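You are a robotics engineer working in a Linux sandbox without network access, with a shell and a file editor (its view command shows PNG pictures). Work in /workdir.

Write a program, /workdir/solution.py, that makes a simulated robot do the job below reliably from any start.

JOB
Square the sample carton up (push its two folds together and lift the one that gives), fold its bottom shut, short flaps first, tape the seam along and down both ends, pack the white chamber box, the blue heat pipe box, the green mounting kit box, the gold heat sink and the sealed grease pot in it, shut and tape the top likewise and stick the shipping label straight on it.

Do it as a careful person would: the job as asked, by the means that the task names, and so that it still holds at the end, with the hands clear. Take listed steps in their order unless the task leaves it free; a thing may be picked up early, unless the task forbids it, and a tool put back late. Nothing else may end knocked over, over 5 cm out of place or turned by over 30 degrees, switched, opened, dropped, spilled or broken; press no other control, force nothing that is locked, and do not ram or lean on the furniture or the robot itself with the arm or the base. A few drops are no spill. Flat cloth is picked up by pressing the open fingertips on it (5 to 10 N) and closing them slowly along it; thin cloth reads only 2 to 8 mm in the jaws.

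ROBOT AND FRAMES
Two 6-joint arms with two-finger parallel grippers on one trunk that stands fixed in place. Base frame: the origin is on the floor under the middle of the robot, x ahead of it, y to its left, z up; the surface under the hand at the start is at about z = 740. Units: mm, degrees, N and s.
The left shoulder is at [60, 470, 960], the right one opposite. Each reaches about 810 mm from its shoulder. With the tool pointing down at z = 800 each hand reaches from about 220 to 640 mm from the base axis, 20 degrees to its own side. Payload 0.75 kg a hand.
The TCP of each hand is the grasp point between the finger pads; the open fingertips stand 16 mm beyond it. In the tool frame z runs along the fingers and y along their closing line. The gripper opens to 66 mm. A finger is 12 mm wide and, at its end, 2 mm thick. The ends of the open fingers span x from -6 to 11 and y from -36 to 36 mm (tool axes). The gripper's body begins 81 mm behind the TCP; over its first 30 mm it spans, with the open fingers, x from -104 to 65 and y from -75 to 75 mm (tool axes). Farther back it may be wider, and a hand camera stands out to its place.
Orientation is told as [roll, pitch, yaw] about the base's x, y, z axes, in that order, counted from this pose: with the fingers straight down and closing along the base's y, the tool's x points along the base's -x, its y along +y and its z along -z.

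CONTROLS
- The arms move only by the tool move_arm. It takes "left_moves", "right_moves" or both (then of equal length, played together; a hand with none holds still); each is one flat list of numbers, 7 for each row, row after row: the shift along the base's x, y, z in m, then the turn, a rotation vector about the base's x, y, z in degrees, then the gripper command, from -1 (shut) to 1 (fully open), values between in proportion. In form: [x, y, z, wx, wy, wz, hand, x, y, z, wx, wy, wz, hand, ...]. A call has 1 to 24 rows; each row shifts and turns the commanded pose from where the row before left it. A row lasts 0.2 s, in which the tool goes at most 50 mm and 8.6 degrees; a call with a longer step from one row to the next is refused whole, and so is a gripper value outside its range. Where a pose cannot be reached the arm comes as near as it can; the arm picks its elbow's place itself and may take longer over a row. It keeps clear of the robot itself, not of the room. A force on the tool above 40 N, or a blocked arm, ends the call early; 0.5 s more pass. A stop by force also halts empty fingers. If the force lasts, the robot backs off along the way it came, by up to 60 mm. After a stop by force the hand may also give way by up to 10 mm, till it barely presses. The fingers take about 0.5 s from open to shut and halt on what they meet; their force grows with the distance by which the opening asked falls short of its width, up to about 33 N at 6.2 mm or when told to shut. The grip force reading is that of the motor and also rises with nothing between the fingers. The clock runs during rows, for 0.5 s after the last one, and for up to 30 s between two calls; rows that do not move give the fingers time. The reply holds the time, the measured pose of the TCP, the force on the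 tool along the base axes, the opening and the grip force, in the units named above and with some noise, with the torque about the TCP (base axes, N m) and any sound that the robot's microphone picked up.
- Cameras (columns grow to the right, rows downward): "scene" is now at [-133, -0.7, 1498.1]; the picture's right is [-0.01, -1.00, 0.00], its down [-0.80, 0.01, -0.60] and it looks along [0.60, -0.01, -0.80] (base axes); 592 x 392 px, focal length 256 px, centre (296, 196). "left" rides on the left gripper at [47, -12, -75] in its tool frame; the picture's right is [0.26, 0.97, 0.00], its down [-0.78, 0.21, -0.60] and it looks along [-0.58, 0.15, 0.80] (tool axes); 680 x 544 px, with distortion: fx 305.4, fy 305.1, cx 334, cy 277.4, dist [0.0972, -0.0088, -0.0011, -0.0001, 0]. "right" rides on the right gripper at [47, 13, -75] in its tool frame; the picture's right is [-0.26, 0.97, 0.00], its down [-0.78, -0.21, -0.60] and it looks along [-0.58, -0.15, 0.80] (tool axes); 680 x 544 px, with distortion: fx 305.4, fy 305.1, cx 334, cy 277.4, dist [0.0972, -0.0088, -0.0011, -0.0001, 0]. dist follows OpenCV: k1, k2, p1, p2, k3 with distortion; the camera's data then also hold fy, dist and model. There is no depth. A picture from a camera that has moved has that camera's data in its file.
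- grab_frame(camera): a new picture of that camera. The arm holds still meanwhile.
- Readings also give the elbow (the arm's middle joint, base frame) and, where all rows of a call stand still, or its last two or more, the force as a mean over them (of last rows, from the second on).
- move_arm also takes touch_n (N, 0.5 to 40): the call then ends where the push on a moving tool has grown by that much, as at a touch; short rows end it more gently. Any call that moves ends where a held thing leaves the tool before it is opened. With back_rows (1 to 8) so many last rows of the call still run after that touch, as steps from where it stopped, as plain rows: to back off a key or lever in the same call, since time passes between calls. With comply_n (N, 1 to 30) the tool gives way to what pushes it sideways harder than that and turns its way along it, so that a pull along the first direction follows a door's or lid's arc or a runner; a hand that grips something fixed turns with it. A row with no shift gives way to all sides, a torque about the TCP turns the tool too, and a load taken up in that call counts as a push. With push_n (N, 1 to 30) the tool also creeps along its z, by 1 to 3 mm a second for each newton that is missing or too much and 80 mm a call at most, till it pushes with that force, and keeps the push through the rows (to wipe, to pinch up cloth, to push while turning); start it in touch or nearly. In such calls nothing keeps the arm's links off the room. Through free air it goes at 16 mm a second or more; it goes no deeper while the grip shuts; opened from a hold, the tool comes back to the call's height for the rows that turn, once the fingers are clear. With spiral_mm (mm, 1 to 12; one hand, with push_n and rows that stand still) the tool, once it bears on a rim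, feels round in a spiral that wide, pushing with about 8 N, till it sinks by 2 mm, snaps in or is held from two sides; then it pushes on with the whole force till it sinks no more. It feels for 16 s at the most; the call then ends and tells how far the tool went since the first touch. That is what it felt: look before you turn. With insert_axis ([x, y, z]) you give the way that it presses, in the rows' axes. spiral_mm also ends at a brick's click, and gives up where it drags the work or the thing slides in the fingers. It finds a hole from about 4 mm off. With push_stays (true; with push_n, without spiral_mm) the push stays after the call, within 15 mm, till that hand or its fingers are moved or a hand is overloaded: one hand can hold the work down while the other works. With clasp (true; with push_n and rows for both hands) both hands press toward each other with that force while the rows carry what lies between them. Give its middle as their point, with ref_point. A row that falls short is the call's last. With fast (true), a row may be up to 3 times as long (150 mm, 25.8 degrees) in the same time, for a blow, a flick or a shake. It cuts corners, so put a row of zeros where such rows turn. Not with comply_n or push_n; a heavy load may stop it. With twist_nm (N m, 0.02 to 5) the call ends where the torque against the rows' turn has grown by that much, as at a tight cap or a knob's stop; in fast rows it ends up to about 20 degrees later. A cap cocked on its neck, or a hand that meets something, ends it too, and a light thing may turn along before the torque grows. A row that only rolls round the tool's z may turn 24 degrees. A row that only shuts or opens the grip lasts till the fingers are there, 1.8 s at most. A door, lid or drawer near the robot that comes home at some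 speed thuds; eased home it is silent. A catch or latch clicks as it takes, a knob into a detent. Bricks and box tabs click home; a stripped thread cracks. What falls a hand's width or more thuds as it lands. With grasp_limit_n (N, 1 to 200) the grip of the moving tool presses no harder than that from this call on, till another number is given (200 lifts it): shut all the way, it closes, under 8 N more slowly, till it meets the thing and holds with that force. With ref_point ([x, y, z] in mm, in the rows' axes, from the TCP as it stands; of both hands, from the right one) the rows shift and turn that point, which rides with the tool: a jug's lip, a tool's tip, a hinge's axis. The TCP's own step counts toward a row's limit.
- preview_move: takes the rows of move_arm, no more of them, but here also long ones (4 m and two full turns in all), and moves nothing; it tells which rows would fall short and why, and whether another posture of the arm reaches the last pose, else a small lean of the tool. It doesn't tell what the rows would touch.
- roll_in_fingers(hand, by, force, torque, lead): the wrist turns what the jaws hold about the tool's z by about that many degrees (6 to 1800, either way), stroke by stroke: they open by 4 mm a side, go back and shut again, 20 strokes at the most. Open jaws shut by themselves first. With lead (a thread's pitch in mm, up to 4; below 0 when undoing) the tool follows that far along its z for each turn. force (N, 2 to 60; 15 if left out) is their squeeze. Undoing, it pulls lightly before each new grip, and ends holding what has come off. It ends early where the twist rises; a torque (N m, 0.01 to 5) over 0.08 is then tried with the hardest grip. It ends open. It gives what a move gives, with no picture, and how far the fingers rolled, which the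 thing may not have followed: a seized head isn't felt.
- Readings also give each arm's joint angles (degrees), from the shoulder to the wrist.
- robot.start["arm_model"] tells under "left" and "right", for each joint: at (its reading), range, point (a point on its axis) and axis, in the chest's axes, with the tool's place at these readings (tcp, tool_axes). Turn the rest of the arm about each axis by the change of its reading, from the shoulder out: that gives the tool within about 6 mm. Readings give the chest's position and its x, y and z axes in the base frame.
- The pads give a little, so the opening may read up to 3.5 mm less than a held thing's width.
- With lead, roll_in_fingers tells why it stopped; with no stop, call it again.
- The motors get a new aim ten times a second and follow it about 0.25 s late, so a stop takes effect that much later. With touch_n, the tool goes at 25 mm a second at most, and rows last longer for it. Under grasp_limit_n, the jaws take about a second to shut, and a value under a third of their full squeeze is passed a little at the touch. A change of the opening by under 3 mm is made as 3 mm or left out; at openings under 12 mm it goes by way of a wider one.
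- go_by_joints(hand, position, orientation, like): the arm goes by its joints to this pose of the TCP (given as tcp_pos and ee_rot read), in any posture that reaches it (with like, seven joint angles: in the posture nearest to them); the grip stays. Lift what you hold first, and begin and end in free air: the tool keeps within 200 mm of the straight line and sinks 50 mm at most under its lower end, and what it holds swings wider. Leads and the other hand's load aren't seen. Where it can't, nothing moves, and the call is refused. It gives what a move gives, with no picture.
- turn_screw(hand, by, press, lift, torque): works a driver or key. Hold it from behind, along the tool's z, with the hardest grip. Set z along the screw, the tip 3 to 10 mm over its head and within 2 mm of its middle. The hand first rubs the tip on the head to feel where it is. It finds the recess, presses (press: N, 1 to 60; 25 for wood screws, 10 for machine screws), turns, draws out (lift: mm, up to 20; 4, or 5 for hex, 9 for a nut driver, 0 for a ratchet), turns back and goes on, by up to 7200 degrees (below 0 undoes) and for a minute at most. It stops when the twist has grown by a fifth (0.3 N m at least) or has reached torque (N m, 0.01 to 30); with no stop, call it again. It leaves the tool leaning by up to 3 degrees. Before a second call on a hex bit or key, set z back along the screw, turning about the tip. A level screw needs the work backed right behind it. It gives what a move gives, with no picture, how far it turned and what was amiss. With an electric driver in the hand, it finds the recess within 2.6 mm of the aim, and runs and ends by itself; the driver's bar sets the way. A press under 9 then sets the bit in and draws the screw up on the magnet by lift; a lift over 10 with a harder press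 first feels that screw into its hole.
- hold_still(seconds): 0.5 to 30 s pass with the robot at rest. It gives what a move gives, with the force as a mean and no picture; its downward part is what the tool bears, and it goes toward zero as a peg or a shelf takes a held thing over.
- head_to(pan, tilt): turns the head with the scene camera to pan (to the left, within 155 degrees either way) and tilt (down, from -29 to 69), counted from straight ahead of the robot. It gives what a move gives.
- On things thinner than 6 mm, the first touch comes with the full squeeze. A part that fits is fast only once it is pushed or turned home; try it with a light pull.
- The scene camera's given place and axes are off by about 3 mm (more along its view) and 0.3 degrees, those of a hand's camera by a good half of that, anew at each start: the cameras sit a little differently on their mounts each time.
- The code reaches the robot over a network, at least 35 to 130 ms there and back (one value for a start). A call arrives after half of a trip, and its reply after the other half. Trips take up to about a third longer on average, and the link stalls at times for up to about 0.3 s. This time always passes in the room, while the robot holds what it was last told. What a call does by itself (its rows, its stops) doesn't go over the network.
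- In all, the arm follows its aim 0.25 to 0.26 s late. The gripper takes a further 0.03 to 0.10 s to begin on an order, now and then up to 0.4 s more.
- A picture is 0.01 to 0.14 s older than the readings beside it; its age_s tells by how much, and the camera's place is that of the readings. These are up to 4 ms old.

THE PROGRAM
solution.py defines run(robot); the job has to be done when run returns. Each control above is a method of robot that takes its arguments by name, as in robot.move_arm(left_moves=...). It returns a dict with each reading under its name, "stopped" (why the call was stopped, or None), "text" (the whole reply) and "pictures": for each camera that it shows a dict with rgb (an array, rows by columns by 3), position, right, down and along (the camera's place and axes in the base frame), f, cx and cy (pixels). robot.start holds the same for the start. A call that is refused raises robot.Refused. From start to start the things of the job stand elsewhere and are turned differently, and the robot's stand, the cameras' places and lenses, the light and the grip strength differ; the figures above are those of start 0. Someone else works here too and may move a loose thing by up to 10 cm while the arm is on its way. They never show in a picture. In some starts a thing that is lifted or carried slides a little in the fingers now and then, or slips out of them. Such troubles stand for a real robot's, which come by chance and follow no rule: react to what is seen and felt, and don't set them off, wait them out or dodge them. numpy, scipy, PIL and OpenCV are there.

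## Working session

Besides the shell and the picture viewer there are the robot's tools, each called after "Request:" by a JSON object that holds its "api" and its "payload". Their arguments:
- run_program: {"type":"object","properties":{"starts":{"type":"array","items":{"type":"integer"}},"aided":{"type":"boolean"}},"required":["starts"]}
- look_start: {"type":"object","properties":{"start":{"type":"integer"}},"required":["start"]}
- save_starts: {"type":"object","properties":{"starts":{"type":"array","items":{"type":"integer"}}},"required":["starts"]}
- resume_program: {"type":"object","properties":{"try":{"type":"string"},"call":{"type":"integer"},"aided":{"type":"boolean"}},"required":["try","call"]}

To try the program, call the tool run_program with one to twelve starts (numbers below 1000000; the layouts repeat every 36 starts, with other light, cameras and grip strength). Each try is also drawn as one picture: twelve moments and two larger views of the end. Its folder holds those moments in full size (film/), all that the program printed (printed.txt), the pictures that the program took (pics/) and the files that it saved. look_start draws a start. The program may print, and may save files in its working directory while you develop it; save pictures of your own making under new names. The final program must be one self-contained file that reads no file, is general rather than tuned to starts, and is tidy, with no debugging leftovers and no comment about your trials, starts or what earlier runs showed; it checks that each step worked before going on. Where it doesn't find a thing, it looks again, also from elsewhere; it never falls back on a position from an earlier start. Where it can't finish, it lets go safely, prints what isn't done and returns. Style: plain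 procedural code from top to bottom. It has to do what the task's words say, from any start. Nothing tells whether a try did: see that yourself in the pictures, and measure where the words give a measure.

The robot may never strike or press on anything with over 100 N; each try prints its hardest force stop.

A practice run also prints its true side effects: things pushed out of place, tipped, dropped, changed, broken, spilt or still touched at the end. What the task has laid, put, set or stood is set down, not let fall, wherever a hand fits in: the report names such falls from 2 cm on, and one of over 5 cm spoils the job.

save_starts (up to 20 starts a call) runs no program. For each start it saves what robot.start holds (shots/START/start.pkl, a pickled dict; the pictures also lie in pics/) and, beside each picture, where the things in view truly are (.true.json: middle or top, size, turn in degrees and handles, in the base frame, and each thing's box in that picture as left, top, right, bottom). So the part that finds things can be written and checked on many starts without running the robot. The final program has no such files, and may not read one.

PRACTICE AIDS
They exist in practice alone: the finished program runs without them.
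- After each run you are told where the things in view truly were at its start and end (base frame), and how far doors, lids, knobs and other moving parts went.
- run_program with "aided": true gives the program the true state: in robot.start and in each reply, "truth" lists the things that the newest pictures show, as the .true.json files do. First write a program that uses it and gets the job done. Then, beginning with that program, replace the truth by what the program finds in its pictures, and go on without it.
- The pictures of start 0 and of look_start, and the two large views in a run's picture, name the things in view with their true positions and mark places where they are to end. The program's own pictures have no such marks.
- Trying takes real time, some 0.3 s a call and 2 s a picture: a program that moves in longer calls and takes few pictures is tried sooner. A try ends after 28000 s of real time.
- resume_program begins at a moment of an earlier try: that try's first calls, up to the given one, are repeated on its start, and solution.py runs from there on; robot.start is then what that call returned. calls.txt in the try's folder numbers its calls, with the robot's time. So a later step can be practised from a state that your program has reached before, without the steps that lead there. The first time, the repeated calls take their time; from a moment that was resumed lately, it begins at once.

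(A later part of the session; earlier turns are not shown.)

```bash
cd /workdir; cat fin/7_tape.py fin/8_label.py fin/9_run.py; cat dev/wrap.py dev/build.sh dev/ed.py dev/gl.py
```

```text
ROLLER, GRIP, CORNER = A(141, -52, 0), A(-46, -17, -6), A(141, -63, -29)
GUN_BALLS = A(*[(x, -17, 0, 15) for x in (-140, -115, -90, -65)], *[(*p, 30) for p in ring(33, 8, 0, 30)[::4]], (100, -30, 0, 30), (128, -42, 0, 29))
GUN_HELD = A(GRIP[0], GRIP[2], -10, 0)
def carry_gun(x, kg=0.35):
    middle, R = gun_in_tool(x); S['gun held'] = x
    carry('right', middle, kg, np.column_stack([middle + GUN_BALLS[:, :3] @ R.T, GUN_BALLS[:, 3]]))
def holding(p, R, x=None):
    """The pose of the hand that puts the held gun at p, R."""
    middle, axes = gun_in_tool(S['gun held'] if x is None else x); tool = R @ axes.T
    return p - tool @ middle, tool, 0
def gun_way(place):
    """The grip on the lying gun, and the poses that roll it upright on its roller's end and lift it."""
    p, R = solid('gun', *place)[:2]
    def grip(roll): return p + R @ GRIP, R @ Rx(roll) @ gun_in_tool(GUN_HELD)[1].T, 50
    def suits(roll): return all(q is not None and q[3] < 0 for q in (ik('right', backed(grip(roll), by), -1, 3) for by in (0, 70)))
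    def rolled(by, up=0): return holding(p + R @ CORNER - R @ Rx(by) @ CORNER + up * A(0, 0.45, 1), Rz(-up / 7) @ R @ Rx(by), GUN_HELD)
    roll = next(filter(suits, range(4, 30, 2)), None)
    need(roll is not None, 'the tape gun cannot be reached')
    return grip(roll), [rolled(by) for by in np.linspace(roll, 57, 8)], [rolled(57, up) for up in (10, 30, 60, 100, 140)]
def take_gun():
    know(['gun']); before = S['places']['gun']; grip, _, _ = gun_way(before)
    travel(right=(ik('right', backed(grip, 70), -1), 50)); close_look('right', 'gun'); place = S['places']['gun']
    need(np.all(np.abs(wrap(place - before)) < 25), 'the tape gun has been moved')
    grip, rolling, lifting = gun_way(place); settle('right'); go(step=15, wait=1, right=grip); jaws(right=0); forget('gun')
    need(abs(width('right') - 21.8) < 4, 'the grip missed the tape gun')
    S['gun home'] = place; carry_gun(GUN_HELD, 0.1); track(14, right=rolling); carry_gun(GUN_HELD); track(25, right=lifting); measure_gun()
def measure_gun():
    """Sees how the gun hangs in the fingers."""
    x, miss = find_held_gun(look('right'), A(-48, -6, -2, 0))
    need(miss < 1.5 and width('right') > 17, 'the tape gun is not well in the fingers')
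    carry_gun(x)
def put_gun():
    grip, rolling, lifting = gun_way(S['gun home'])
    travel(right=(solve('right', lifting[-1]), 0)); track(25, right=lifting[::-1]); carry_gun(S['gun held'], 0.1); track(14, right=rolling[::-1] + [shifted(grip, 0, 0)])
    carry('right'); S['gun held'] = None; jaws(right=50); go(step=20, right=backed(grip, 70)); note('gun', S['gun home'])
def gun_at(x, z, rise):
    """The roller's middle at x, z of the carton, with the handle raised by that angle from the way of the stroke."""
    p, R, _ = S['carton']; gun = R @ A((0, 1, 0), (0, 0, -1), (-1, 0, 0)) @ Rz(90 - rise)
    return holding(p + R @ A(x, 0, z) - gun @ ROLLER, gun)
def stroke():
    """The gun's poses up the far end and over its edge, and those along the seam, down the near end, through the cut and off."""
    def far(out, down): return gun_at(END + 4 + out, TOP - down, 110)
    def top(x, rise): return gun_at(x - 8, TOP + 2, rise)
    def near(out, down, rise=30): return gun_at(-END - 18 - out, TOP - down, rise)
    wall = [far(*v) for v in ((40, 70), (20, 70), (8, 69), (-2, 63), (-11, 56), (-19, 49), (-27, 42), (-27, 33), (-27, 24), (-27, 16), (-27, 8))]
    edge = [far(*v) for v in ((-27, 0), (-26, -8), (-25, -15), (-24, -21), (-24, -21), (-24, -10), (-24, -1))] + [top(96, 102), top(85, 96)]
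    seam = [top(x, np.interp(x, (-END, -70, 85), (30, 42, 96))) for x in np.linspace(85, 8 - END, 15)[1:]]
    corner = [near(*v) for v in ((-8, -3), (2, -3), (11, -2), (14, 4), (5, 7), (-5, 9), (-14, 11), (-22, 13), (-24, 20, 32), (-24, 27, 34))]
    cut = [near(*v) for v in ((-20, 31, 40), (-20, 35, 46), (-20, 38, 52), (-20, 40, 58), (-5, 42, 56), (10, 42, 54), (25, 25, 52), (35, -25, 52))]
    return wall + edge, seam + corner + cut
def lay_tape():
    """The left hand holds the flaps down, first across the seam and then beside it, while the right draws the gun along."""
    p, R, _ = S['carton']
    def across(z): return at_tip(p + R @ A(-75, 0, TOP + z), leaning(-R[:, 0], 25), 66, 8)
    def beside(z, y=60): return at_tip(p + R @ A(0, y, TOP + z), leaning(R[:, 1], 42), 66, 8)
    reach(left=[across(75)]); go(step=12, wait=1, left=across(-16)); note_carton(S['carton'], (90, 90), (90, 90))
    first = stroke()[0][0]; travel(right=(solve('right', shifted(first, 50 * UP)), 0)); measure_gun(); rising, onward = stroke()
    track(12, right=[shifted(rising[0], -8 * UP)] + rising[:1] * 3); settle('right'); track(11, right=rising)
    go(step=15, left=across(25)); go(left=beside(25)); go(step=12, wait=1, left=beside(-20, 65))
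    track(11, right=onward); go(step=15, left=beside(10)); go(left=beside(60)); park('left')
def tape_shows(cam, spots):
    """By how much the seam is more orange than the card beside it, at these (x, z) of the carton."""
    p, R, _ = S['carton']; points = p + A(*[[(x, y, z) for y in range(-60, 61, 5)] for x, z in spots]) @ R.T
    share = np.median(sample(cam['share'], project(cam, points)), axis=0)
    return float(np.median(share[10:15]) - np.median(np.append(share[:5], share[-5:])))
def tape_gaps(posture):
    """The stretches of the seam on which no tape is seen."""
    see_carton(posture, 90, 90); p, R, _ = S['carton']; scene = look('scene'); leg = (TOP - 10, TOP - 15, TOP - 20, TOP - 25)
    stretches = {f'the top at {x}': (scene, [(x + d, TOP + 2) for d in (-10, 0, 10)]) for x in (-100, -50, 0, 50, 100)}
    stretches['the near end'] = scene, [(-END, z) for z in leg]
    for cam in view('right', p + R @ A(250, -110, 150), p + R @ A(END, 0, 20)): stretches['the far end'] = cam, [(END, z) for z in leg]
    return [name for name, (cam, spots) in stretches.items() if tape_shows(cam, spots) < 0.05]
def tape_seam(posture):
    take_gun(); lay_tape(); put_gun(); gaps = tape_gaps(posture)
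    need(not gaps, 'no tape on ' + ', '.join(gaps))
def tape_bottom(): tape_seam(standing)
def tape_top(): tape_seam(upright)
def label_hand(label, turn, side, pitch, shift, jaw):
    """The hand whose fingers, one above the other, pinch the label's near end."""
    p, R = label; axes = R @ Rx(-pitch) @ Rz(turn)
    return at_tip(p + R @ (A(np.clip(0.6 * turn, -25, 25), -45, 0) + shift), frame(axes[:, 1], x=side * axes[:, 0]), jaw)
def peel_way(label, turn, side, pitch):
    """The poses that pinch the label and draw it off its feeder."""
    back = Rz(turn) @ A(0, -1, 0)
    way = [label_hand(label, turn, side, pitch, shift, 26) for shift in (45 * back + 10 * UP, 30 * back, 0)]
    return way + [label_hand(label, turn, side, pitch, A(0, -y, z), 0) for y, z in ((8, 1), (25, 4), (50, 12), (70, 35), (80, 90))]
def lay_way(target, turn, side, pitch):
    """The poses that set the label's drooping end down, swing its held end down after it, and slip out from under it."""
    back = Rz(turn) @ A(0, -1, 0); slope = 15 + 0.9 * pitch
    def swung(slope, up=0): return label_hand(target, turn, side, pitch, A(0, 100 * (1 - cos(slope)), 100 * sin(slope) + up), 0)
    way = [swung(slope, 50), swung(slope, 15)] + [swung(angle) for angle in np.linspace(slope - 2, 7.5, 4)]
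    return way + [label_hand(target, turn, side, pitch, by * back + (z + 0.01 * by * (pitch - 10)) * UP, 12) for by, z in ((0, 13), (15, 12), (35, 12), (60, 18), (70, 70))]
def label_plan():
    """The pinch that leaves the arm most room: the label's target, both ways, and the joint angles at which they begin."""
    x, y, yaw = S['places']['label']; label = A(x, y, TABLE + 75), Rz(yaw); p, R, _ = S['carton']; best = (-20,)
    def freest(ways, cost):
        options = [(-99,)]
        for pitch, way in ways.items():
            Q, room = plan('right', way)
            if Q is None: continue
            gap = min(clearance('right', Q, obstacles('label'), 26, False).min(), clearance('right', Q, obstacles('label', 'carton'), 26).min())
            options.append((min(room + 4, gap - 3, 12) - cost * pitch - 3 * (Q[0, 4] < 0), way, Q[0]))
        return max(options, key=lambda option: option[0])
    for turn in (-60, -50, -40, -30, -20, -10, 10, 20, 30, 40, 50):
        target = p + R @ A(0, -41, TOP), R @ Rz(-90 * np.sign(turn))
        for side in (1, -1):
            peel = freest({pitch: peel_way(label, turn, side, pitch) for pitch in (14, 20, 26, 32, 40, 48)}, 0.1)
            lay = freest({pitch: lay_way(target, turn, side, pitch) for pitch in (10, 20, 30, 38)}, 0.2)
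            score = peel[0] + lay[0] - 0.03 * abs(turn + 40)
            if score > best[0]: best = score, target, peel[1], lay[1], peel[2], lay[2]
    need(len(best) > 1, 'the label cannot be reached')
    return best[1:]
def label_shows():
    """How well the left hand's camera sees a label lying on the carton's right long flap."""
    p, R, _ = S['carton']; middle = p + R @ A(0, -41, TOP + 2); cams = [overview()] + view('left', middle + A(0, 70, 250), middle)
    return locate(cams, 'stuck label', [], middle, 45, middle[2])[1]
def stick_label():
    see_carton(upright, 90, 90); know(['label']); x, y, _ = S['places']['label']
    if view('right', (x - 110, y - 30, TABLE + 290), (x, y, TABLE + 75)): close_look('right', 'label')
    target, take, lay, over_feeder, over_carton = label_plan(); a = S['carton'][1][:, 1]
    def thumb(y, z, x=0): return at_tip(target[0] + target[1] @ A(x, y, z) - 0.2 * min(z, 0) * a, leaning(a, 30), 0, 8)
    def dab(y, x=0): return [thumb(y, z, x) for z in (14, -11, -11, 14)]
    travel(right=(over_feeder, 26)); settle('right'); track(15, right=take[1:2] * 2); settle('right'); track(10, right=take[2:3] * 2)
    jaws(right=0); track(12, right=take[3:]); carry('right', balls=A((0, 0, 45, 35), (0, 0, 85, 50)))
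    travel(right=(over_carton, 0)); carry('right'); settle('right'); track(15, right=lay[1:2] * 2); settle('right'); track(8, right=lay[2:6] + lay[5:6])
    reach(left=[thumb(42, 50)]); track(12, left=dab(42) + dab(20) + dab(0)[:3])
    track(8, right=lay[6:7] * 2 + lay[7:9]); track(20, right=lay[9:])
    spots = [(-20, 0), (-36, 0)] + [(y, x) for y in (-49, 49) for x in (-24, 0, 24)]
    track(12, left=[thumb(0, 14)] + [pose for spot in spots for pose in dab(*spot)] + [thumb(49, 60, 24)])
    need(label_shows() > 0.5, 'the label is not seen on the carton')
def begin(robot):
    S.update(robot=robot, reply=robot.start, things={'leaflet': []}, places={}, packed=[], unsure=set(), aloft=False, pan=0)
    S.update({key: {} for key in ('aim', 'goal', 'way', 'trim', 'load', 'held')}); S['gun held'] = S['way back'] = None
    S.update(offset={h: np.zeros(6) for h in HANDS}, fix={name: np.zeros(6) for name in HANDS + ('scene',)}, jaw={h: 66.0 for h in HANDS})
    for h in HANDS: carry(h); take_stock(h)
    S['reply'] = robot.head_to(pan=0, tilt=52)
def let_go():
    """Sets down whatever the hands still hold, opens them and draws them clear."""
    if S['gun held'] is not None and width('right') > 15:
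        for h in ('right', 'left'): draw_back(h, 40 * UP)
        park('left'); put_gun()
    if S['way back'] and width(S['way back'][0]) > 15:
        h, way = S['way back']; draw_back(h, 60 * UP); travel(**{h: (solve(h, way[0]), 0)}); set_down(h, way, 66)
    for _ in range(10 * S['aloft']):
        go(step=10, wait=1, **{h: shifted(goal(h), -15 * UP) for h in HANDS})
        if min(lag(h)[2] for h in HANDS) > 5: break
    S['aloft'] = False; S['gun held'] = S['way back'] = None
    for h in HANDS:
        carry(h); jaws(**{h: min(66, max(S['jaw'][h], width(h) + 14))})
    for h in HANDS: draw_back(h, 15 * UP - 45 * goal(h)[1][:, 2])
    park(*HANDS)
def draw_back(h, by):
    if np.abs(S['goal'][h] - PARKED[h]).max() > 4 and ik(h, shifted(goal(h), by), np.sign(S['goal'][h][4])) is not None: go(step=12, **{h: shifted(goal(h), by)})
STEPS = ((survey, 3, 'finding the things'), (clear_table, 6, 'clearing the table'), (place_flat, 3, 'laying the flat carton ready'), (square_up, 4, 'squaring the carton up'), (stand_up, 2, 'standing it bottom upward'), (fold_short, 2, 'folding the short bottom flaps'), (steer, 3, 'turning it for the tape'), (fold_long, 2, 'folding the long bottom flaps'), (tape_bottom, 3, 'taping the bottom'), (turn_over, 2, 'turning the carton over'), (fold_out, 2, 'opening its top'), (pack, 8, 'packing the goods'), (shut_top, 2, 'shutting the top'), (tape_top, 3, 'taping the top'), (stick_label, 2, 'sticking the label on'))
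def succeeds(step, tries):
    """Does a step; after a failure it lets go and begins it anew."""
    for _ in range(tries):
        try:
            step(); return True
        except (Trouble, S['robot'].Refused) as trouble: print(f'{step.__name__}: {trouble}')
        try: let_go()
        except (Trouble, S['robot'].Refused) as trouble: print(f'letting go: {trouble}')
    return False
def run(robot):
    begin(robot)
    for n, (step, tries, _) in enumerate(STEPS):
        if not succeeds(step, tries):
            print('Not done: ' + '; '.join(words for _, _, words in STEPS[n:]) + '.'); return
    park(*HANDS); print('The carton is packed, taped and labelled.')
# ---- development wrapper ----
import pickle, time, glob
cv2.setNumThreads(1)
CALLS = []; LOG = open('log.txt', 'w'); T = {}; SEEN = {}; D = {'call0': 0}
FULL = {'white': 'white chamber box', 'blue': 'blue heat pipe box', 'green': 'green mounting kit box', 'gold': 'gold heat sink', 'pot': 'sealed grease pot', 'label': 'shipping label', 'gun': 'red tape gun', 'stuck label': 'shipping label'}
def fmt(v):
    if isinstance(v, (np.ndarray, list, tuple)): return '[' + ' '.join(fmt(x) for x in v) + ']'
    if isinstance(v, (float, np.floating)): return f'{v:.2f}'.rstrip('0').rstrip('.') if abs(v) < 3 else f'{v:.0f}'
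    return str(v)
def log(*a): print(len(CALLS) + D['call0'], *[fmt(v) for v in a], file=LOG, flush=True)
def ints(v): return np.round(v).astype(int)
def caller(): return '<'.join([f.name for f in traceback.extract_stack() if f.name not in ('call', 'caller', 'send', 'play', 'track', 'go', 'succeeds', 'run', '<module>', 'run_all', 'step', 'spied', '<lambda>')][:-4:-1])
class Spy:
    def __init__(s, robot): s.r = robot; s.start = robot.start; s.Refused = robot.Refused
    def __getattr__(s, name):
        def call(**kw):
            try: r = getattr(s.r, name)(**kw)
            except s.Refused as e: log('REFUSED', name, str(e)[:200], caller()); raise
            for t in r.get('truth', []):
                n = t['name']; old = T.get(n)
                if old and n in FULL.values() and n != FULL['gun'] and n != FULL['label'] and not any(len(S['held'][h]) or S['jaw'][h] < 5 for h in HANDS) and np.linalg.norm(A(*old['centre']) - t['centre']) > 12 and SEEN[n] == len(CALLS) - 1: log('JUMPED', n, old['centre'], t['centre'], caller())
                T[n] = t; SEEN[n] = len(CALLS)
            CALLS.append((name, kw, {k: v for k, v in r.items() if k not in ('pictures',)}, pickle.loads(pickle.dumps({k: S.get(k) for k in ('aim', 'goal', 'offset', 'fix', 'gun held', 'carton')})), caller()))
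            if r['stopped']: log('STOP', r['stopped'][:75], caller())
            extra = [l for l in r['text'].splitlines() if not any(l.startswith(k) for k in ('time_s', 'left_', 'right_', 'chest', 'head pan', 'left joints', 'right joints', 'taken', 'stops so far'))]
            if extra and not r['stopped'] and not all(set(l.split()) <= {'heard:', 'rip'} for l in extra): log('TEXT', ' | '.join(extra)[:160], caller())
            return r
        return call
def live(n): return T[n] if SEEN.get(n) == len(CALLS) - 1 else None
def spy(name, after):
    f = globals()[name]
    def spied(*a, **k):
        r = f(*a, **k)
        try: after(r, *a, **k)
        except Exception as e: log('spy failed', name, repr(e))
        return r
    globals()[name] = spied
def flaps(end): return [T.get(f'sample carton {w} {end} flap', {}).get('now') for w in ('front', 'back', 'left', 'right')]
def carton_error():
    c = live('sample carton'); p, R, angle = S['carton']
    if not c: return ''
    return fmt(ints(p + R @ carton_boards(angle)[0][0] - c['centre'] if R[2, 2] < 0.5 else min((p + s * R[:, 1] * WIDE / 2 - c['centre'] for s in (-1, 1)), key=np.linalg.norm))) + f" {wrap(yaw_of(R) - c['yaw'], 180):.0f}"
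def after_locate(r, cams, name, hide, near=None, *a):
    t = T.get(FULL[name]); period = 360 if name in ('gun', 'label') else 180
    if near is not None or r[1] > 0.5: log('see' if near is not None else 'seek', name, len(cams), ints(r[0]), r[1], *(['err', ints([*(r[0][:2] - t['centre'][:2]), wrap(r[0][2] - t['yaw'], period)])] if t else []))
spy('locate', after_locate)
spy('find_carton', lambda r, *a: r[1] > 0.55 or log('fit', ints(r[0]), r[1]) if not D.update(share=r[1]) else 0)
spy('see_carton', lambda r, *a, **k: log('carton', ints([*S['carton'][0][:2], yaw_of(S['carton'][1]), S['carton'][2]]), ints(r), D['share'], 'err', carton_error(), flaps('top' if S['carton'][0][2] < 800 and S['carton'][1][2, 2] > 0.5 else 'bottom') if T else ''))
spy('calibrate', lambda r, *a: log('cal', S['offset']['left'].round(1), S['offset']['right'].round(1), 'err', carton_error()))
spy('find_held_gun', lambda r, *a: log('held', r[0].round(1), r[1], width('right'), gun_error(r[0])))
def gun_error(x):
    g = live(FULL['gun'])
    if not g: return ''
    p, R = fk('right', joints('right')); d = p + R @ gun_in_tool(x)[0] - g['centre']
    return 'err(e a z) ' + fmt(ints(S['carton'][1].T @ d))
spy('tape_shows', lambda r, *a: D.setdefault('tape', []).append(round(r, 2)))
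spy('tape_gaps', lambda r, *a: log('tape', D.pop('tape'), r))
def after_put(r, name, h, turn, lean, target, carton=None):
    t = T.get(FULL[name]); log('put', name, h, lean, ints(target[0]), 'high', float(r), *(['err', ints(t['centre'] - target[0]), ints(wrap(t['yaw'] - yaw_of(target[1]), 180)), t['tilt']] if t and live(FULL[name]) else []))
spy('move_good', after_put)
spy('draw_nearer', lambda r, name: log('drew', name, T.get(FULL[name], {}).get('centre')))
spy('label_plan', lambda r: log('label plan', ints(r[0][0]), ints(yaw_of(r[0][1])), ints(r[3]), ints(r[4])))
def checkpoint(name):
    n = len(CALLS) + D['call0']; pickle.dump(({k: v for k, v in S.items() if k != 'robot'}, n, T), open(f'ck_{name}.pkl', 'wb')); pickle.dump(CALLS, open('calls.pkl', 'wb'))
    log('==', name, float(S['reply']['time_s']), f'cpu {time.process_time():.0f}')
def succeeds(step, tries):
    checkpoint(step.__name__)
    for _ in range(min(tries, TRIES)):
        try:
            step(); return True
        except (Trouble, S['robot'].Refused) as trouble: log('TROUBLE', trouble, '@', '<'.join(f.name for f in traceback.extract_tb(trouble.__traceback__)[::-1] if f.name not in ('need', 'spied', 'succeeds')))
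        try: let_go()
        except (Trouble, S['robot'].Refused) as trouble: log('LETGO', trouble)
    return False
def run(robot):
    watchdog(WATCH); robot = Spy(robot); first = 0
    try:
        if RESUME:
            state, D['call0'], truth = pickle.load(open(f'/workdir/runs/{RESUME[0]}/ck_{RESUME[1]}.pkl', 'rb')); S.update(state, robot=robot); T.update(truth); SEEN.update({n: -9 for n in T}); first = [s[0].__name__ for s in STEPS].index(RESUME[1])
        else: begin(robot)
        for step, tries, _ in STEPS[first:]:
            if not succeeds(step, tries): return log('GAVE UP')
            if step.__name__ == LAST: return checkpoint('last')
        park(*HANDS); log('DONE', float(S['reply']['time_s']), f'cpu {time.process_time():.0f}')
    except Exception: log('CRASH', traceback.format_exc()[-900:])
    finally: pickle.dump(CALLS, open('calls.pkl', 'wb'))
#!/bin/bash
# build.sh [last step] [run step]
cd /workdir; (echo "import os; os.environ['OMP_NUM_THREADS'] = os.environ['OPENBLAS_NUM_THREADS'] = '1'"; cat dev/dog.py fin/[1-9]_*.py; echo "WATCH, TRIES, LAST, RESUME = ${WATCH:-4200}, ${TRIES:-9}, '$1', '$2 $3'.split()"; cat dev/wrap.py) > solution.py; python3 -m py_compile solution.py
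def sub(f,a,b):
    f=f if '/' in f else __import__('glob').glob(f'/workdir/fin/{f}_*.py')[0]; s=open(f).read(); assert s.count(a)>=1,(f,a); open(f,'w').write(s.replace(a,b))
def put(f,start,end,new):
    f=f if '/' in f else __import__('glob').glob(f'/workdir/fin/{f}_*.py')[0]; s=open(f).read(); i=s.index(start); j=s.index(end,i+1) if end else len(s); open(f,'w').write(s[:i]+new+s[j:])
"""gl.py run first last : roller in the carton's frame, commanded / believed / true"""
exec(open('/workdir/dev/fv.py').read())
C=calls(sys.argv[1]); o=int(sys.argv[4]) if len(sys.argv)>4 else 0
def I(v): return str(np.round(v).astype(int).tolist()).replace(',','')
for i in range(int(sys.argv[2])-o,int(sys.argv[3])-o+1):
    name,kw,r,st,who=C[i-1]
    if name!='move_arm' or 'right_moves' not in kw or st['gun held'] is None: continue
    T={t['name']:t for t in r.get('truth',[])}; g=T.get('red tape gun'); c=T.get('sample carton'); cp,cR,_=st['carton']; m,G=gun_in_tool(st['gun held'])
    def roller(q): p,R=fk('right',q); return cR.T@(p+R@(m+G@ROLLER)-cp)-A(0,0,TOP),np.degrees(np.arctan2(*(cR.T@R@G@A(-1,0,0))[[2,0]]*A(1,-1)))
    q=jo(r,'right')+st['offset']['right']; a,ra=roller(st['goal']['right']); b,rb=roller(q); s=''
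    if g:
        u=cR.T@(A(*g['handles'][0])-g['centre']); rise=np.degrees(np.arctan2(u[2],-u[0]))+10.8; Gt=A((0,1,0),(0,0,-1),(-1,0,0))@Rz(90-rise)
        s=f"true {I(cR.T@(A(*g['centre'])-cp)+Gt@ROLLER-A(0,0,TOP))} {rise:.0f}"
    print(i+o,len(kw['right_moves'])//7,'cmd',I(a),f'{ra:.0f}','bel',I(b),f'{rb:.0f}',s,'F',I(cR.T@r['right_force']),'q',I(q),r['right_width'],' '.join(l[6:] for l in r['text'].splitlines() if l.startswith('heard')))
```

```bash
cd /workdir; cat dev/fv.py; ls; ls dev
```

```text
"""offline helpers for the final code"""
import json,glob,re,sys,pickle,time,os
for f in sorted(glob.glob('/workdir/fin/[1-9]_*.py')): exec(compile(open(f).read(),f,'exec'))
np.set_printoptions(suppress=True,linewidth=200,precision=1); cv2.setNumThreads(1)
def load(f):
    j=json.load(open(f[:-4]+'.json')); j['rgb']=cv2.imread(f)[:,:,::-1]; return camera_of(j)
def truth(st):
    return {t['name']:t for c in ('scene','left','right') for t in json.load(open(f'/workdir/shots/{st%36}/pics/000_{c}.true.json'))['things']}
def sheet(name,ims,cols):
    ims=[np.clip(i,0,255).astype(np.uint8) for i in ims]; h=max(i.shape[0] for i in ims); w=max(i.shape[1] for i in ims)
    ims=[cv2.copyMakeBorder(i,0,h-i.shape[0],0,w-i.shape[1],0) for i in ims]
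    while len(ims)%cols: ims.append(ims[0]*0)
    cv2.imwrite(f'/workdir/v/{name}.png',np.vstack([np.hstack(ims[i:i+cols]) for i in range(0,len(ims),cols)]))
def calls(run): return pickle.load(open(f'/workdir/runs/{run}/calls.pkl','rb'))
def jo(r,h): return np.array(r[h+'_joint angles'],float)[[0,1,3,4,5,6]]*A(SIDE[h],1,1,SIDE[h],1,SIDE[h])
def run_cams(run):
    fs=[f for f in sorted(glob.glob(f'/workdir/runs/{run}/pics/*.png')) if not f.split('/')[-1].startswith('000')]
    C=calls(run); out=[]; last=None; n=sum(c[0]=='grab_frame' for c in C); fs=fs[len(fs)-n:]
    for i,(name,kw,r,st,*_) in enumerate(C):
        if name!='grab_frame': last=r; continue
        f=fs[len(out)]; h=kw['camera']; raw=load(f); raw.update(name=h,file=f,truth={t['name']:t for t in r.get('truth',[])},reply=last,state=st); p,R=raw['p'],raw['R']; raw['told']=p,R
        if h!='scene' and last is not None:
            raw['q']=jo(last,h); t,T=fk(h,raw['q']); raw['mount']=(T.T@(p-t),T.T@R); t,T=fk(h,raw['q']+st['offset'][h]); p,R=t+T@raw['mount'][0],T@raw['mount'][1]
        fix=st['fix'][h]; out.append(dict(raw,p=p+R@fix[:3],R=R@turn_by(fix[3:])))
    return out
def draw(cam,boards,sc=1,reach=3,im=None):
    im=cv2.resize(cam['rgb'][:,:,::-1],None,fx=sc,fy=sc) if im is None else im
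    m,uv,n=outline(cam,boards,edge_marks(boards,8))
    if len(m):
        ok,s=card_edges(cam,uv,n,reach)
        for u,o in zip(uv,ok): cv2.circle(im,tuple(np.round((u+0.5)*sc-0.5).astype(int)),1,(0,255,0) if o else (0,0,255),-1)
    return im
__pycache__
dev
fin
pics
runs
shots
solution.py
start0
v
all.sh
build.sh
cal.pkl
calfit.py
calmod.py
devx.py
dog.py
dry.py
dv.py
e1.py
e10.py
e11.py
e12.py
e13.py
e14.py
e2.py
e3.py
e4.py
e5.py
e6.py
e7.py
e8.py
e9.py
ed.py
fd.py
fv.py
gl.py
gunlog.py
guns.json
kin.py
lb.py
lib0.py
mk.sh
mont.py
mot.py
mot0.py
nav.py
pk.py
sim.py
sq.py
strip.py
t.py
t2.py
t3.py
t4.py
t5.py
t6.py
tp.py
tv.py
vis.py
wrap.py
```

```bash
cd /workdir; ls runs | tail -20; cut -c1-170 runs/027_start3/log.txt | tail -32; cat dev/sim.py
```

```text
015_start108
016_start108
017_start108
018_start108
019_start108
020_start108
021_start108
022_start108
023_start108
024_start108
025_start0
025_start36
025_start72
026_start108
027_start0
027_start13
027_start15
027_start3
027_start8
027_start9
84 carton [393 47 -88 85] [-1 0] 0.9 err [5 -4 0] 0 [0.1 0 0 0]
84 == stand_up 156 cpu 28
85 carton [393 48 -88 85] [-1 0] 0.88 err [5 -4 0] 0 [0.1 0 0 0]
92 carton [389 0 -88 87] [0 1] 0.9 err [5 -7 1] -0 [0.1 0 0 0]
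92 == fold_short 180 cpu 31
98 carton [389 0 -88 88] [-5 1] 0.97 err [7 -5 1] -1 [-1.5 -1.5 87 88]
98 == steer 200 cpu 32
99 carton [389 0 -88 88] [-5 1] 0.97 err [7 -5 1] -1 [-1.5 -1.5 87 88]
107 carton [374 -53 -24 92] [-1 1] 0.92 err [0 1 1] -0 [1.2 1.4 87 87]
107 == fold_long 219 cpu 33
113 carton [373 -56 -24 89] [48 49] 0.98 err [1 1 1] -1 [51 51 88 88]
113 == tape_bottom 238 cpu 34
117 see gun 1 [466 -383 10] 0.34 err [-3 -2 0]
122 held [-54 -7 -8 -1.7] 0.44 22 err(e a z) [6 -4 -1]
126 held [-56 -2.4 -10 1.1] 0.7 22 err(e a z) [-4 -2 -5]
128 TEXT heard: rip, rip lay_tape<tape_seam<tape_bottom
133 TEXT heard: snap lay_tape<tape_seam<tape_bottom
134 TEXT heard: rip, snap lay_tape<tape_seam<tape_bottom
148 carton [374 -55 -23 89] [87 89] 0.98 err [3 -1 1] -0 [90 90 90 90]
152 tape [-0.01 0.34 -0.01 -0.01 0.43 -0 0.2] [the top at -100 the top at 0 the top at 50 the near end]
152 TROUBLE no tape on the top at -100, the top at 0, the top at 50, the near end @ tape_seam<tape_bottom
159 see gun 1 [467 -381 11] 0.31 err [-3 -2 0]
164 held [-56 -11 -6 -2.1] 0.18 22 err(e a z) [9 -8 2]
168 held [-52 -1.2 -3 -5] 0.75 22 err(e a z) [-9 4 -1]
171 TEXT heard: rip, rip lay_tape<tape_seam<tape_bottom
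176 TEXT heard: snap lay_tape<tape_seam<tape_bottom
177 TEXT heard: rip, rip lay_tape<tape_seam<tape_bottom
182 TEXT heard: snap travel<put_gun<tape_seam
190 carton [324 -31 -18 89] [88 89] 0.96 err [4 0 1] -0 [90 90 90 90]
194 tape [-0.01 0.42 -0.01 -0.01 0.43 -0 0.22] [the top at -100 the top at 0 the top at 50 the near end]
194 TROUBLE no tape on the top at -100, the top at 0, the top at 50, the near end @ tape_seam<tape_bottom
198 GAVE UP
"""kinematic dry run of the final code: sim.py first last [steps]"""
exec(open('/workdir/dev/fv.py').read())
import traceback,signal
NAMES={'white':'white chamber box','blue':'blue heat pipe box','green':'green mounting kit box','gold':'gold heat sink','pot':'sealed grease pot','label':'shipping label','gun':'red tape gun'}
W={}
class Refused(Exception): pass
class Fake:
    Refused=Refused
    def __init__(s,st):
        s.start=pickle.load(open(f'/workdir/shots/{st}/start.pkl','rb')); s.t=0; s.n=0; s.pics=0
    def reply(s):
        r={'stopped':None,'text':'','time_s':s.t}; s.n+=1
        for h in HANDS:
            q=S['goal'][h]; r[h+'_joint angles']=np.insert(q*mirrored(h),2,0); p,R=fk(h,q); r[h+'_tcp_pos']=p; w=S['jaw'][h]; r[h+'_force']=[0,0,0]
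            if w<10:
                if W['hold'].get(h) is None:
                    for n,pl in W['true'].items():
                        if n=='gun' and np.linalg.norm(solid(n,*pl)[0]+Rz(pl[2])@GRIP-p)<15: W['hold'][h]=21.8
                        if n in SIZES and np.linalg.norm(solid(n,*pl)[0]-p)<30 and n not in S['packed']: W['hold'][h]=SIZES[n][1]
                w=W['hold'].get(h) or w
            else: W['hold'][h]=None
            r[h+'_width']=w
        return r
    def move_arm(s,**kw):
        for k,v in kw.items():
            if not k.endswith('moves'): continue
            v=np.array(v).reshape(-1,7); assert len(v)<=24 and np.linalg.norm(v[:,:3],axis=1).max()<=0.05 and np.linalg.norm(v[:,3:6],axis=1).max()<=8.6; n=len(v)
        s.t+=0.2*n+0.6; return s.reply()
    def go_by_joints(s,**kw): s.t+=1.5; r=s.reply(); return r
    def hold_still(s,seconds): s.t+=seconds; return s.reply()
    def head_to(s,**kw): s.t+=0.5; return s.reply()
_jump=jump
def jump(h,q): _jump(h,q); S['reply']=S['robot'].reply()
_send=send
def send(paths,pace):
    n=max(len(p) for p in paths.values()); Q={h:np.array([S['goal'][h]]+[paths[h][min(i,len(paths[h])-1)][0] if h in paths else S['goal'][h] for i in range(n)]) for h in HANDS}
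    r=_send(paths,pace); who=[f.name for f in traceback.extract_stack() if f.name not in ('send','play','track','go','travel','reach','park','succeeds','run','<module>','main','timed','view','jaws','<lambda>')][-1]
    for h in paths:
        for name,b in {**ROOM,**S['things']}.items():
            if not b: continue
            touching=name in ('carton','table') or (name in SIZES and who in ('move_good','set_down','draw_nearer')) or (name=='gun' and 'gun' in who) or (name=='label' and 'label' in who)
            c=clearance(h,Q[h],b,None,not touching).min()
            if c<(-4 if name=='carton' else 2): key=f'{who}:{h[0]}-{name}'; W['bad'][key]=min(W['bad'].get(key,99),round(c))
        if np.abs(Q[h][:,4]).min()<4 and Q[h][0,4]*Q[h][-1,4]>0: W['bad'][f'{who}:{h[0]}-q5']=round(np.abs(Q[h][:,4]).min())
        if Q[h][:,2].min()<22: W['bad'][f'{who}:{h[0]}-q3']=round(Q[h][:,2].min())
    g=arms_gap(*(balls(h,Q[h]) for h in HANDS)).min()
    if g<5: W['bad'][f'{who}:arms']=min(round(g),W['bad'].get(f'{who}:arms',99))
    return r
def look(name): S['robot'].pics+=1; return {'name':name}
def find_leaflet(cam): return W['leaflet']
def find_flat(cam): return W['flat']
def find_table(cam): return W['edges']
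def fit_outline(scene,guess,*a,**k): return A(*guess),0.9
def find_carton(cam,posture,near,angles,long,short): return A(*near,S['carton'][2],long,long),0.9
def locate(cams,name,hide,near=None,by=45,floor=TABLE): return (W['true'][name] if name in W['true'] else A(0,0,0)),2.0
def find_held_gun(cam,guess): return A(-51,-5,-5,0),0.2
def tape_shows(*a): return 1
_note=note
def note(name,place): _note(name,place); W['true'][name]=A(*place)
_move_good=move_good
def move_good(name,h,turn,lean,target,carton=None):
    W['moves'].append(f"{name[:2]}{h[0].upper()}{lean}"+('' if carton else str(target[0][:2].round().astype(int).tolist()).replace(' ',''))); return _move_good(name,h,turn,lean,target,carton)
_draw=draw_nearer
def draw_nearer(name):
    b=S['things'][name][0]; T=[]; g=globals(); tr=g['track']; g['track']=lambda *a,**k:(T.append(k),tr(*a,**k))
    try: _draw(name)
    finally: g['track']=tr
    w=list(T[-1].values())[0]; W['true'][name][:2]+=(w[-1][0]-w[0][0])[:2]; W['moves'].append(f"{name[:2]}DRAW{W['true'][name][:2].round()}")
_lp=label_plan
def label_plan():
    r=_lp(); t,take,lay=r[:3]; z=t[1].T@lay[0][1][:,2]; W['moves'].append(f"lab(t{np.degrees(np.arctan2(-z[0],np.hypot(z[1],z[2]))):.0f} p{np.degrees(np.arcsin(-take[0][1][2,2])):.0f}/{np.degrees(np.arctan2(-z[2],z[1])):.0f}{'n' if r[3][4]<0 else ''}{'N' if r[4][4]<0 else ''})"); return r
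real={k:v for k,v in globals().items()}
def setup(st):
    T=truth(st); l=T['sample carton left wall']; yaw=T['sample carton inside']['yaw']
    cam=load(f'/workdir/shots/{st}/pics/000_scene.png')
    vis={}; exec(open('/workdir/fin/1_geometry.py').read()+open('/workdir/fin/2_vision.py').read(),vis)
    W.update(flat=np.r_[A(*l['centre'][:2])+120*(Rz(yaw)@A(1,0,0))[:2],yaw],true={n:A(*T[f]['centre'][:2],T[f]['yaw']) for n,f in NAMES.items() if f in T},hold={},bad={},moves=[],leaflet=vis['find_leaflet'](cam))
    W['true'].setdefault('gun',A(*GUNS[st],10)); g=W['true']['gun']; W['edges']=max(226,g[0]-195),g[1]+965
GUNS=json.load(open('/workdir/dev/guns.json')) if os.path.exists('/workdir/dev/guns.json') else {}
GUNS={int(k):v for k,v in GUNS.items()}
def main(st,last=99):
    setup(st); S.clear(); rb=Fake(st); S['goal']={}; S['reply']=rb.start; t0=time.time()
    S.update(offset={h:np.zeros(6) for h in HANDS}); begin(rb); out=''
    for step,_,_ in STEPS[:last]:
        t=rb.t
        try: step()
        except Trouble as e: out+=f' FAIL {step.__name__}: {e} @{traceback.extract_tb(e.__traceback__)[-2].name}'; break
        finally: W.setdefault('times',{})[step.__name__]=round(rb.t-t)
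    print(st,f"t{rb.t:.0f} n{rb.n} p{rb.pics} cpu{time.time()-t0:.0f}",' '.join(W['moves']),{k:v for k,v in W['bad'].items() if not (k.endswith('carton') and k.split(':')[0] in ('fold_short','fold_long','release_long','shut_top','set_down','clasp')) and not (k=='lay_tape:r-robot' and v>-17)} or '',out,flush=True)
if __name__=='__main__':
    for st in map(int,sys.argv[1].split(',')) if ',' in sys.argv[1] else range(*map(int,sys.argv[1].split(':'))):
        signal.alarm(400); main(st,int(sys.argv[2]) if len(sys.argv)>2 else 99)
    print(W['times'])
```

```bash
cd /workdir; python3 dev/gl.py 027_start3 122 182 | cut -c1-170; echo; cat dev/strip.py; sed -n 1,60p dev/gunlog.py
```

```text
125 19 cmd [166 0 -20] 110 bel [164 -2 -28] 110 true [173 4 -28] 109 F [-10 -10 -2] q [16 34 80 -63 -56 73] 21.6 
127 12 cmd [166 0 -70] 110 bel [162 -2 -77] 110 true [162 2 -69] 112 F [3 1 -11] q [16 39 84 -55 -61 66] 21.6 
128 24 cmd [77 0 2] 96 bel [108 -4 16] 110 true [108 -1 20] 111 F [1 1 -1] q [21 22 93 -55 -53 70] 21.7  rip, rip
129 11 cmd [77 0 2] 96 bel [76 -2 4] 96 true [69 -3 12] 99 F [8 10 -5] q [28 15 103 -49 -53 50] 21.7  rip
133 24 cmd [-175 0 25] 52 bel [-34 -2 8] 56 true [-43 -5 10] 59 F [1 11 -4] q [61 0 124 -15 -44 -20] 21.7  snap
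134 24 cmd [-175 0 25] 52 bel [-152 -3 -6] 31 true [-162 -5 -6] 33 F [4 -7 -2] q [93 12 120 23 -49 -75] 21.7  rip, snap
135 24 cmd [-175 0 25] 52 bel [-154 -3 -36] 54 true [-171 -7 -36] 59 F [4 -7 -4] q [84 8 124 15 -52 -46] 21.8 
136 8 cmd [-175 0 25] 52 bel [-174 -3 24] 53 true [-188 -6 25] 57 F [0 0 -11] q [88 3 117 24 -41 -57] 21.8 
140 21 cmd [373 -238 -23] -1 bel [370 -240 -32] 0 true [321 -224 -113] 27 F [-9 -1 -3] q [-10 18 112 -123 -78 -32] 21.7 
141 8 cmd [385 -243 -153] -1 bel [382 -240 -145] -3 true [372 -284 -180] 6 F [-11 0 4] q [-17 43 95 -138 -86 -54] 22.0 
142 17 cmd [369 -220 -168] -1 bel [368 -220 -169] -1 true [349 -257 -232] 10 F [2 1 4] q [5 32 108 -169 -52 -14] 20.6 
162 17 cmd [376 -250 -165] -0 bel [375 -251 -168] 1 true [383 -300 -180] 2 F [-11 -1 1] q [-17 47 92 -139 -87 -52] 21.5 
163 9 cmd [362 -241 -25] -0 bel [360 -241 -30] 1 true [353 -239 -56] 7 F [10 2 -8] q [-10 19 111 -123 -79 -32] 21.6 
167 19 cmd [166 0 -20] 110 bel [163 -3 -29] 110 true [173 8 -27] 109 F [-10 -10 -4] q [16 35 77 -67 -55 77] 21.6 
169 12 cmd [166 0 -70] 110 bel [165 -5 -78] 110 true [180 -6 -83] 107 F [1 1 -10] q [15 38 81 -67 -58 69] 21.6 
170 24 cmd [77 0 2] 96 bel [105 -2 20] 110 true [126 -5 11] 104 F [1 2 -5] q [20 21 89 -68 -50 75] 21.7 
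171 13 cmd [77 0 2] 96 bel [93 -5 -2] 94 true [134 -6 -7] 82 F [14 9 -6] q [26 14 101 -61 -47 51] 23.2  rip, rip
175 24 cmd [-175 0 25] 52 bel [-36 -1 3] 58 true [-18 -2 10] 53 F [1 3 0] q [62 -2 122 -11 -33 -27] 21.7  rip
176 24 cmd [-175 0 25] 52 bel [-155 -1 -3] 31 true [-144 -2 10] 27 F [5 -9 0] q [96 12 117 38 -47 -92] 21.7  snap
177 24 cmd [-175 0 25] 52 bel [-147 3 -22] 51 true [-106 -3 9] 37 F [4 -6 3] q [86 6 122 26 -44 -64] 24.0  rip, rip
178 8 cmd [-175 0 25] 52 bel [-179 -1 23] 53 true [-162 -3 31] 49 F [0 2 -11] q [91 2 115 40 -36 -77] 21.7 
182 22 cmd [360 -227 -53] 8 bel [356 -231 -62] 10 true [355 -241 -66] 9 F [-9 -2 -3] q [-10 19 111 -123 -79 -32] 21.7  snap

"""strip.py run [x0 y0 x1 y1] : all pictures of a run on one sheet (scene cropped)"""
import cv2,numpy as np,sys,glob
run=glob.glob(f'/workdir/runs/{sys.argv[1]}*')[0]; sel=sys.argv[2].split(',') if len(sys.argv)>2 and sys.argv[2]!='all' else None
x0,y0,x1,y1=map(int,sys.argv[3].split(',')) if len(sys.argv)>3 else (180,100,420,300)
fs=sorted(glob.glob(run+'/pics/*.png')); fs=[fs[int(i)] for i in sel] if sel else fs
ims=[]
for f in fs:
    im=cv2.imread(f); im=im[y0:y1,x0:x1] if 'scene' in f else im
    im=cv2.resize(im,(480,400),interpolation=cv2.INTER_CUBIC if 'scene' in f else cv2.INTER_AREA); cv2.putText(im,f.split('/')[-1][:-4],(4,16),0,0.5,(0,255,255),1); ims.append(im)
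c=min(4,len(ims)) if len(ims)!=6 else 3
while len(ims)%c: ims.append(ims[0]*0)
cv2.imwrite('/workdir/v/a.png',np.vstack([np.hstack(ims[i:i+c]) for i in range(0,len(ims),c)]))
import sys,glob
exec(open('/workdir/dev/dv.py').read())
run=glob.glob(f'/workdir/runs/{sys.argv[1]}*')[0]; C=pickle.load(open(run+'/calls.pkl','rb')); n0=int(sys.argv[2]); 
for i,(name,kw,r,st) in enumerate(C):
    if len(sys.argv)>4 and n0+i+1<int(sys.argv[4]): continue
    T={t['name']:t for t in r.get('truth',[])}; g=T.get('red tape gun'); c=T.get('sample carton')
    if not g or not c or 'right_tcp_pos' not in r: continue
    yaw=c['yaw']; R=Rz(yaw); p=A(*c['centre'])+85*R[:,1]
    if abs(wrap(yaw))>90: R=Rz(yaw+180)
    v=R.T@(A(*g['centre'])-g['handles'][0]); rise=np.degrees(np.arctan2(-v[2],v[0]))+10.3
    G=np.column_stack([A(0,0,-1),A(1,0,0),A(0,-1,0)])@Rz(90-rise); cen=R.T@(A(*g['centre'])-p); ro=cen+G@A(141,-52,0)
    q=joints_of(r,'right')+st['offset']['right']; hp,hR=fk('right',q); gp,gR=fk('right',st['goal']['right'])
    ang=lambda M:np.degrees(np.arctan2(-(R.T@M[:,0])[2],(R.T@M[:,0])[0]))
    print(n0+i+1,f"rise {rise:.0f} hand {ang(hR):.0f} goal {ang(gR):.0f} lat {np.degrees(np.arcsin(v[1]/np.linalg.norm(v))):.0f} roller",(ro-A(0,0,52.6)).round(),'hand',(R.T@(hp-p)).round(),'err',(R.T@(hp-gp)).round(),'grip',(G.T@(R.T@(hp-p)-cen)).round(),r['right_width'],g.get('tilt'),g.get('yaw'))
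    if n0+i>int(sys.argv[3]): break
```

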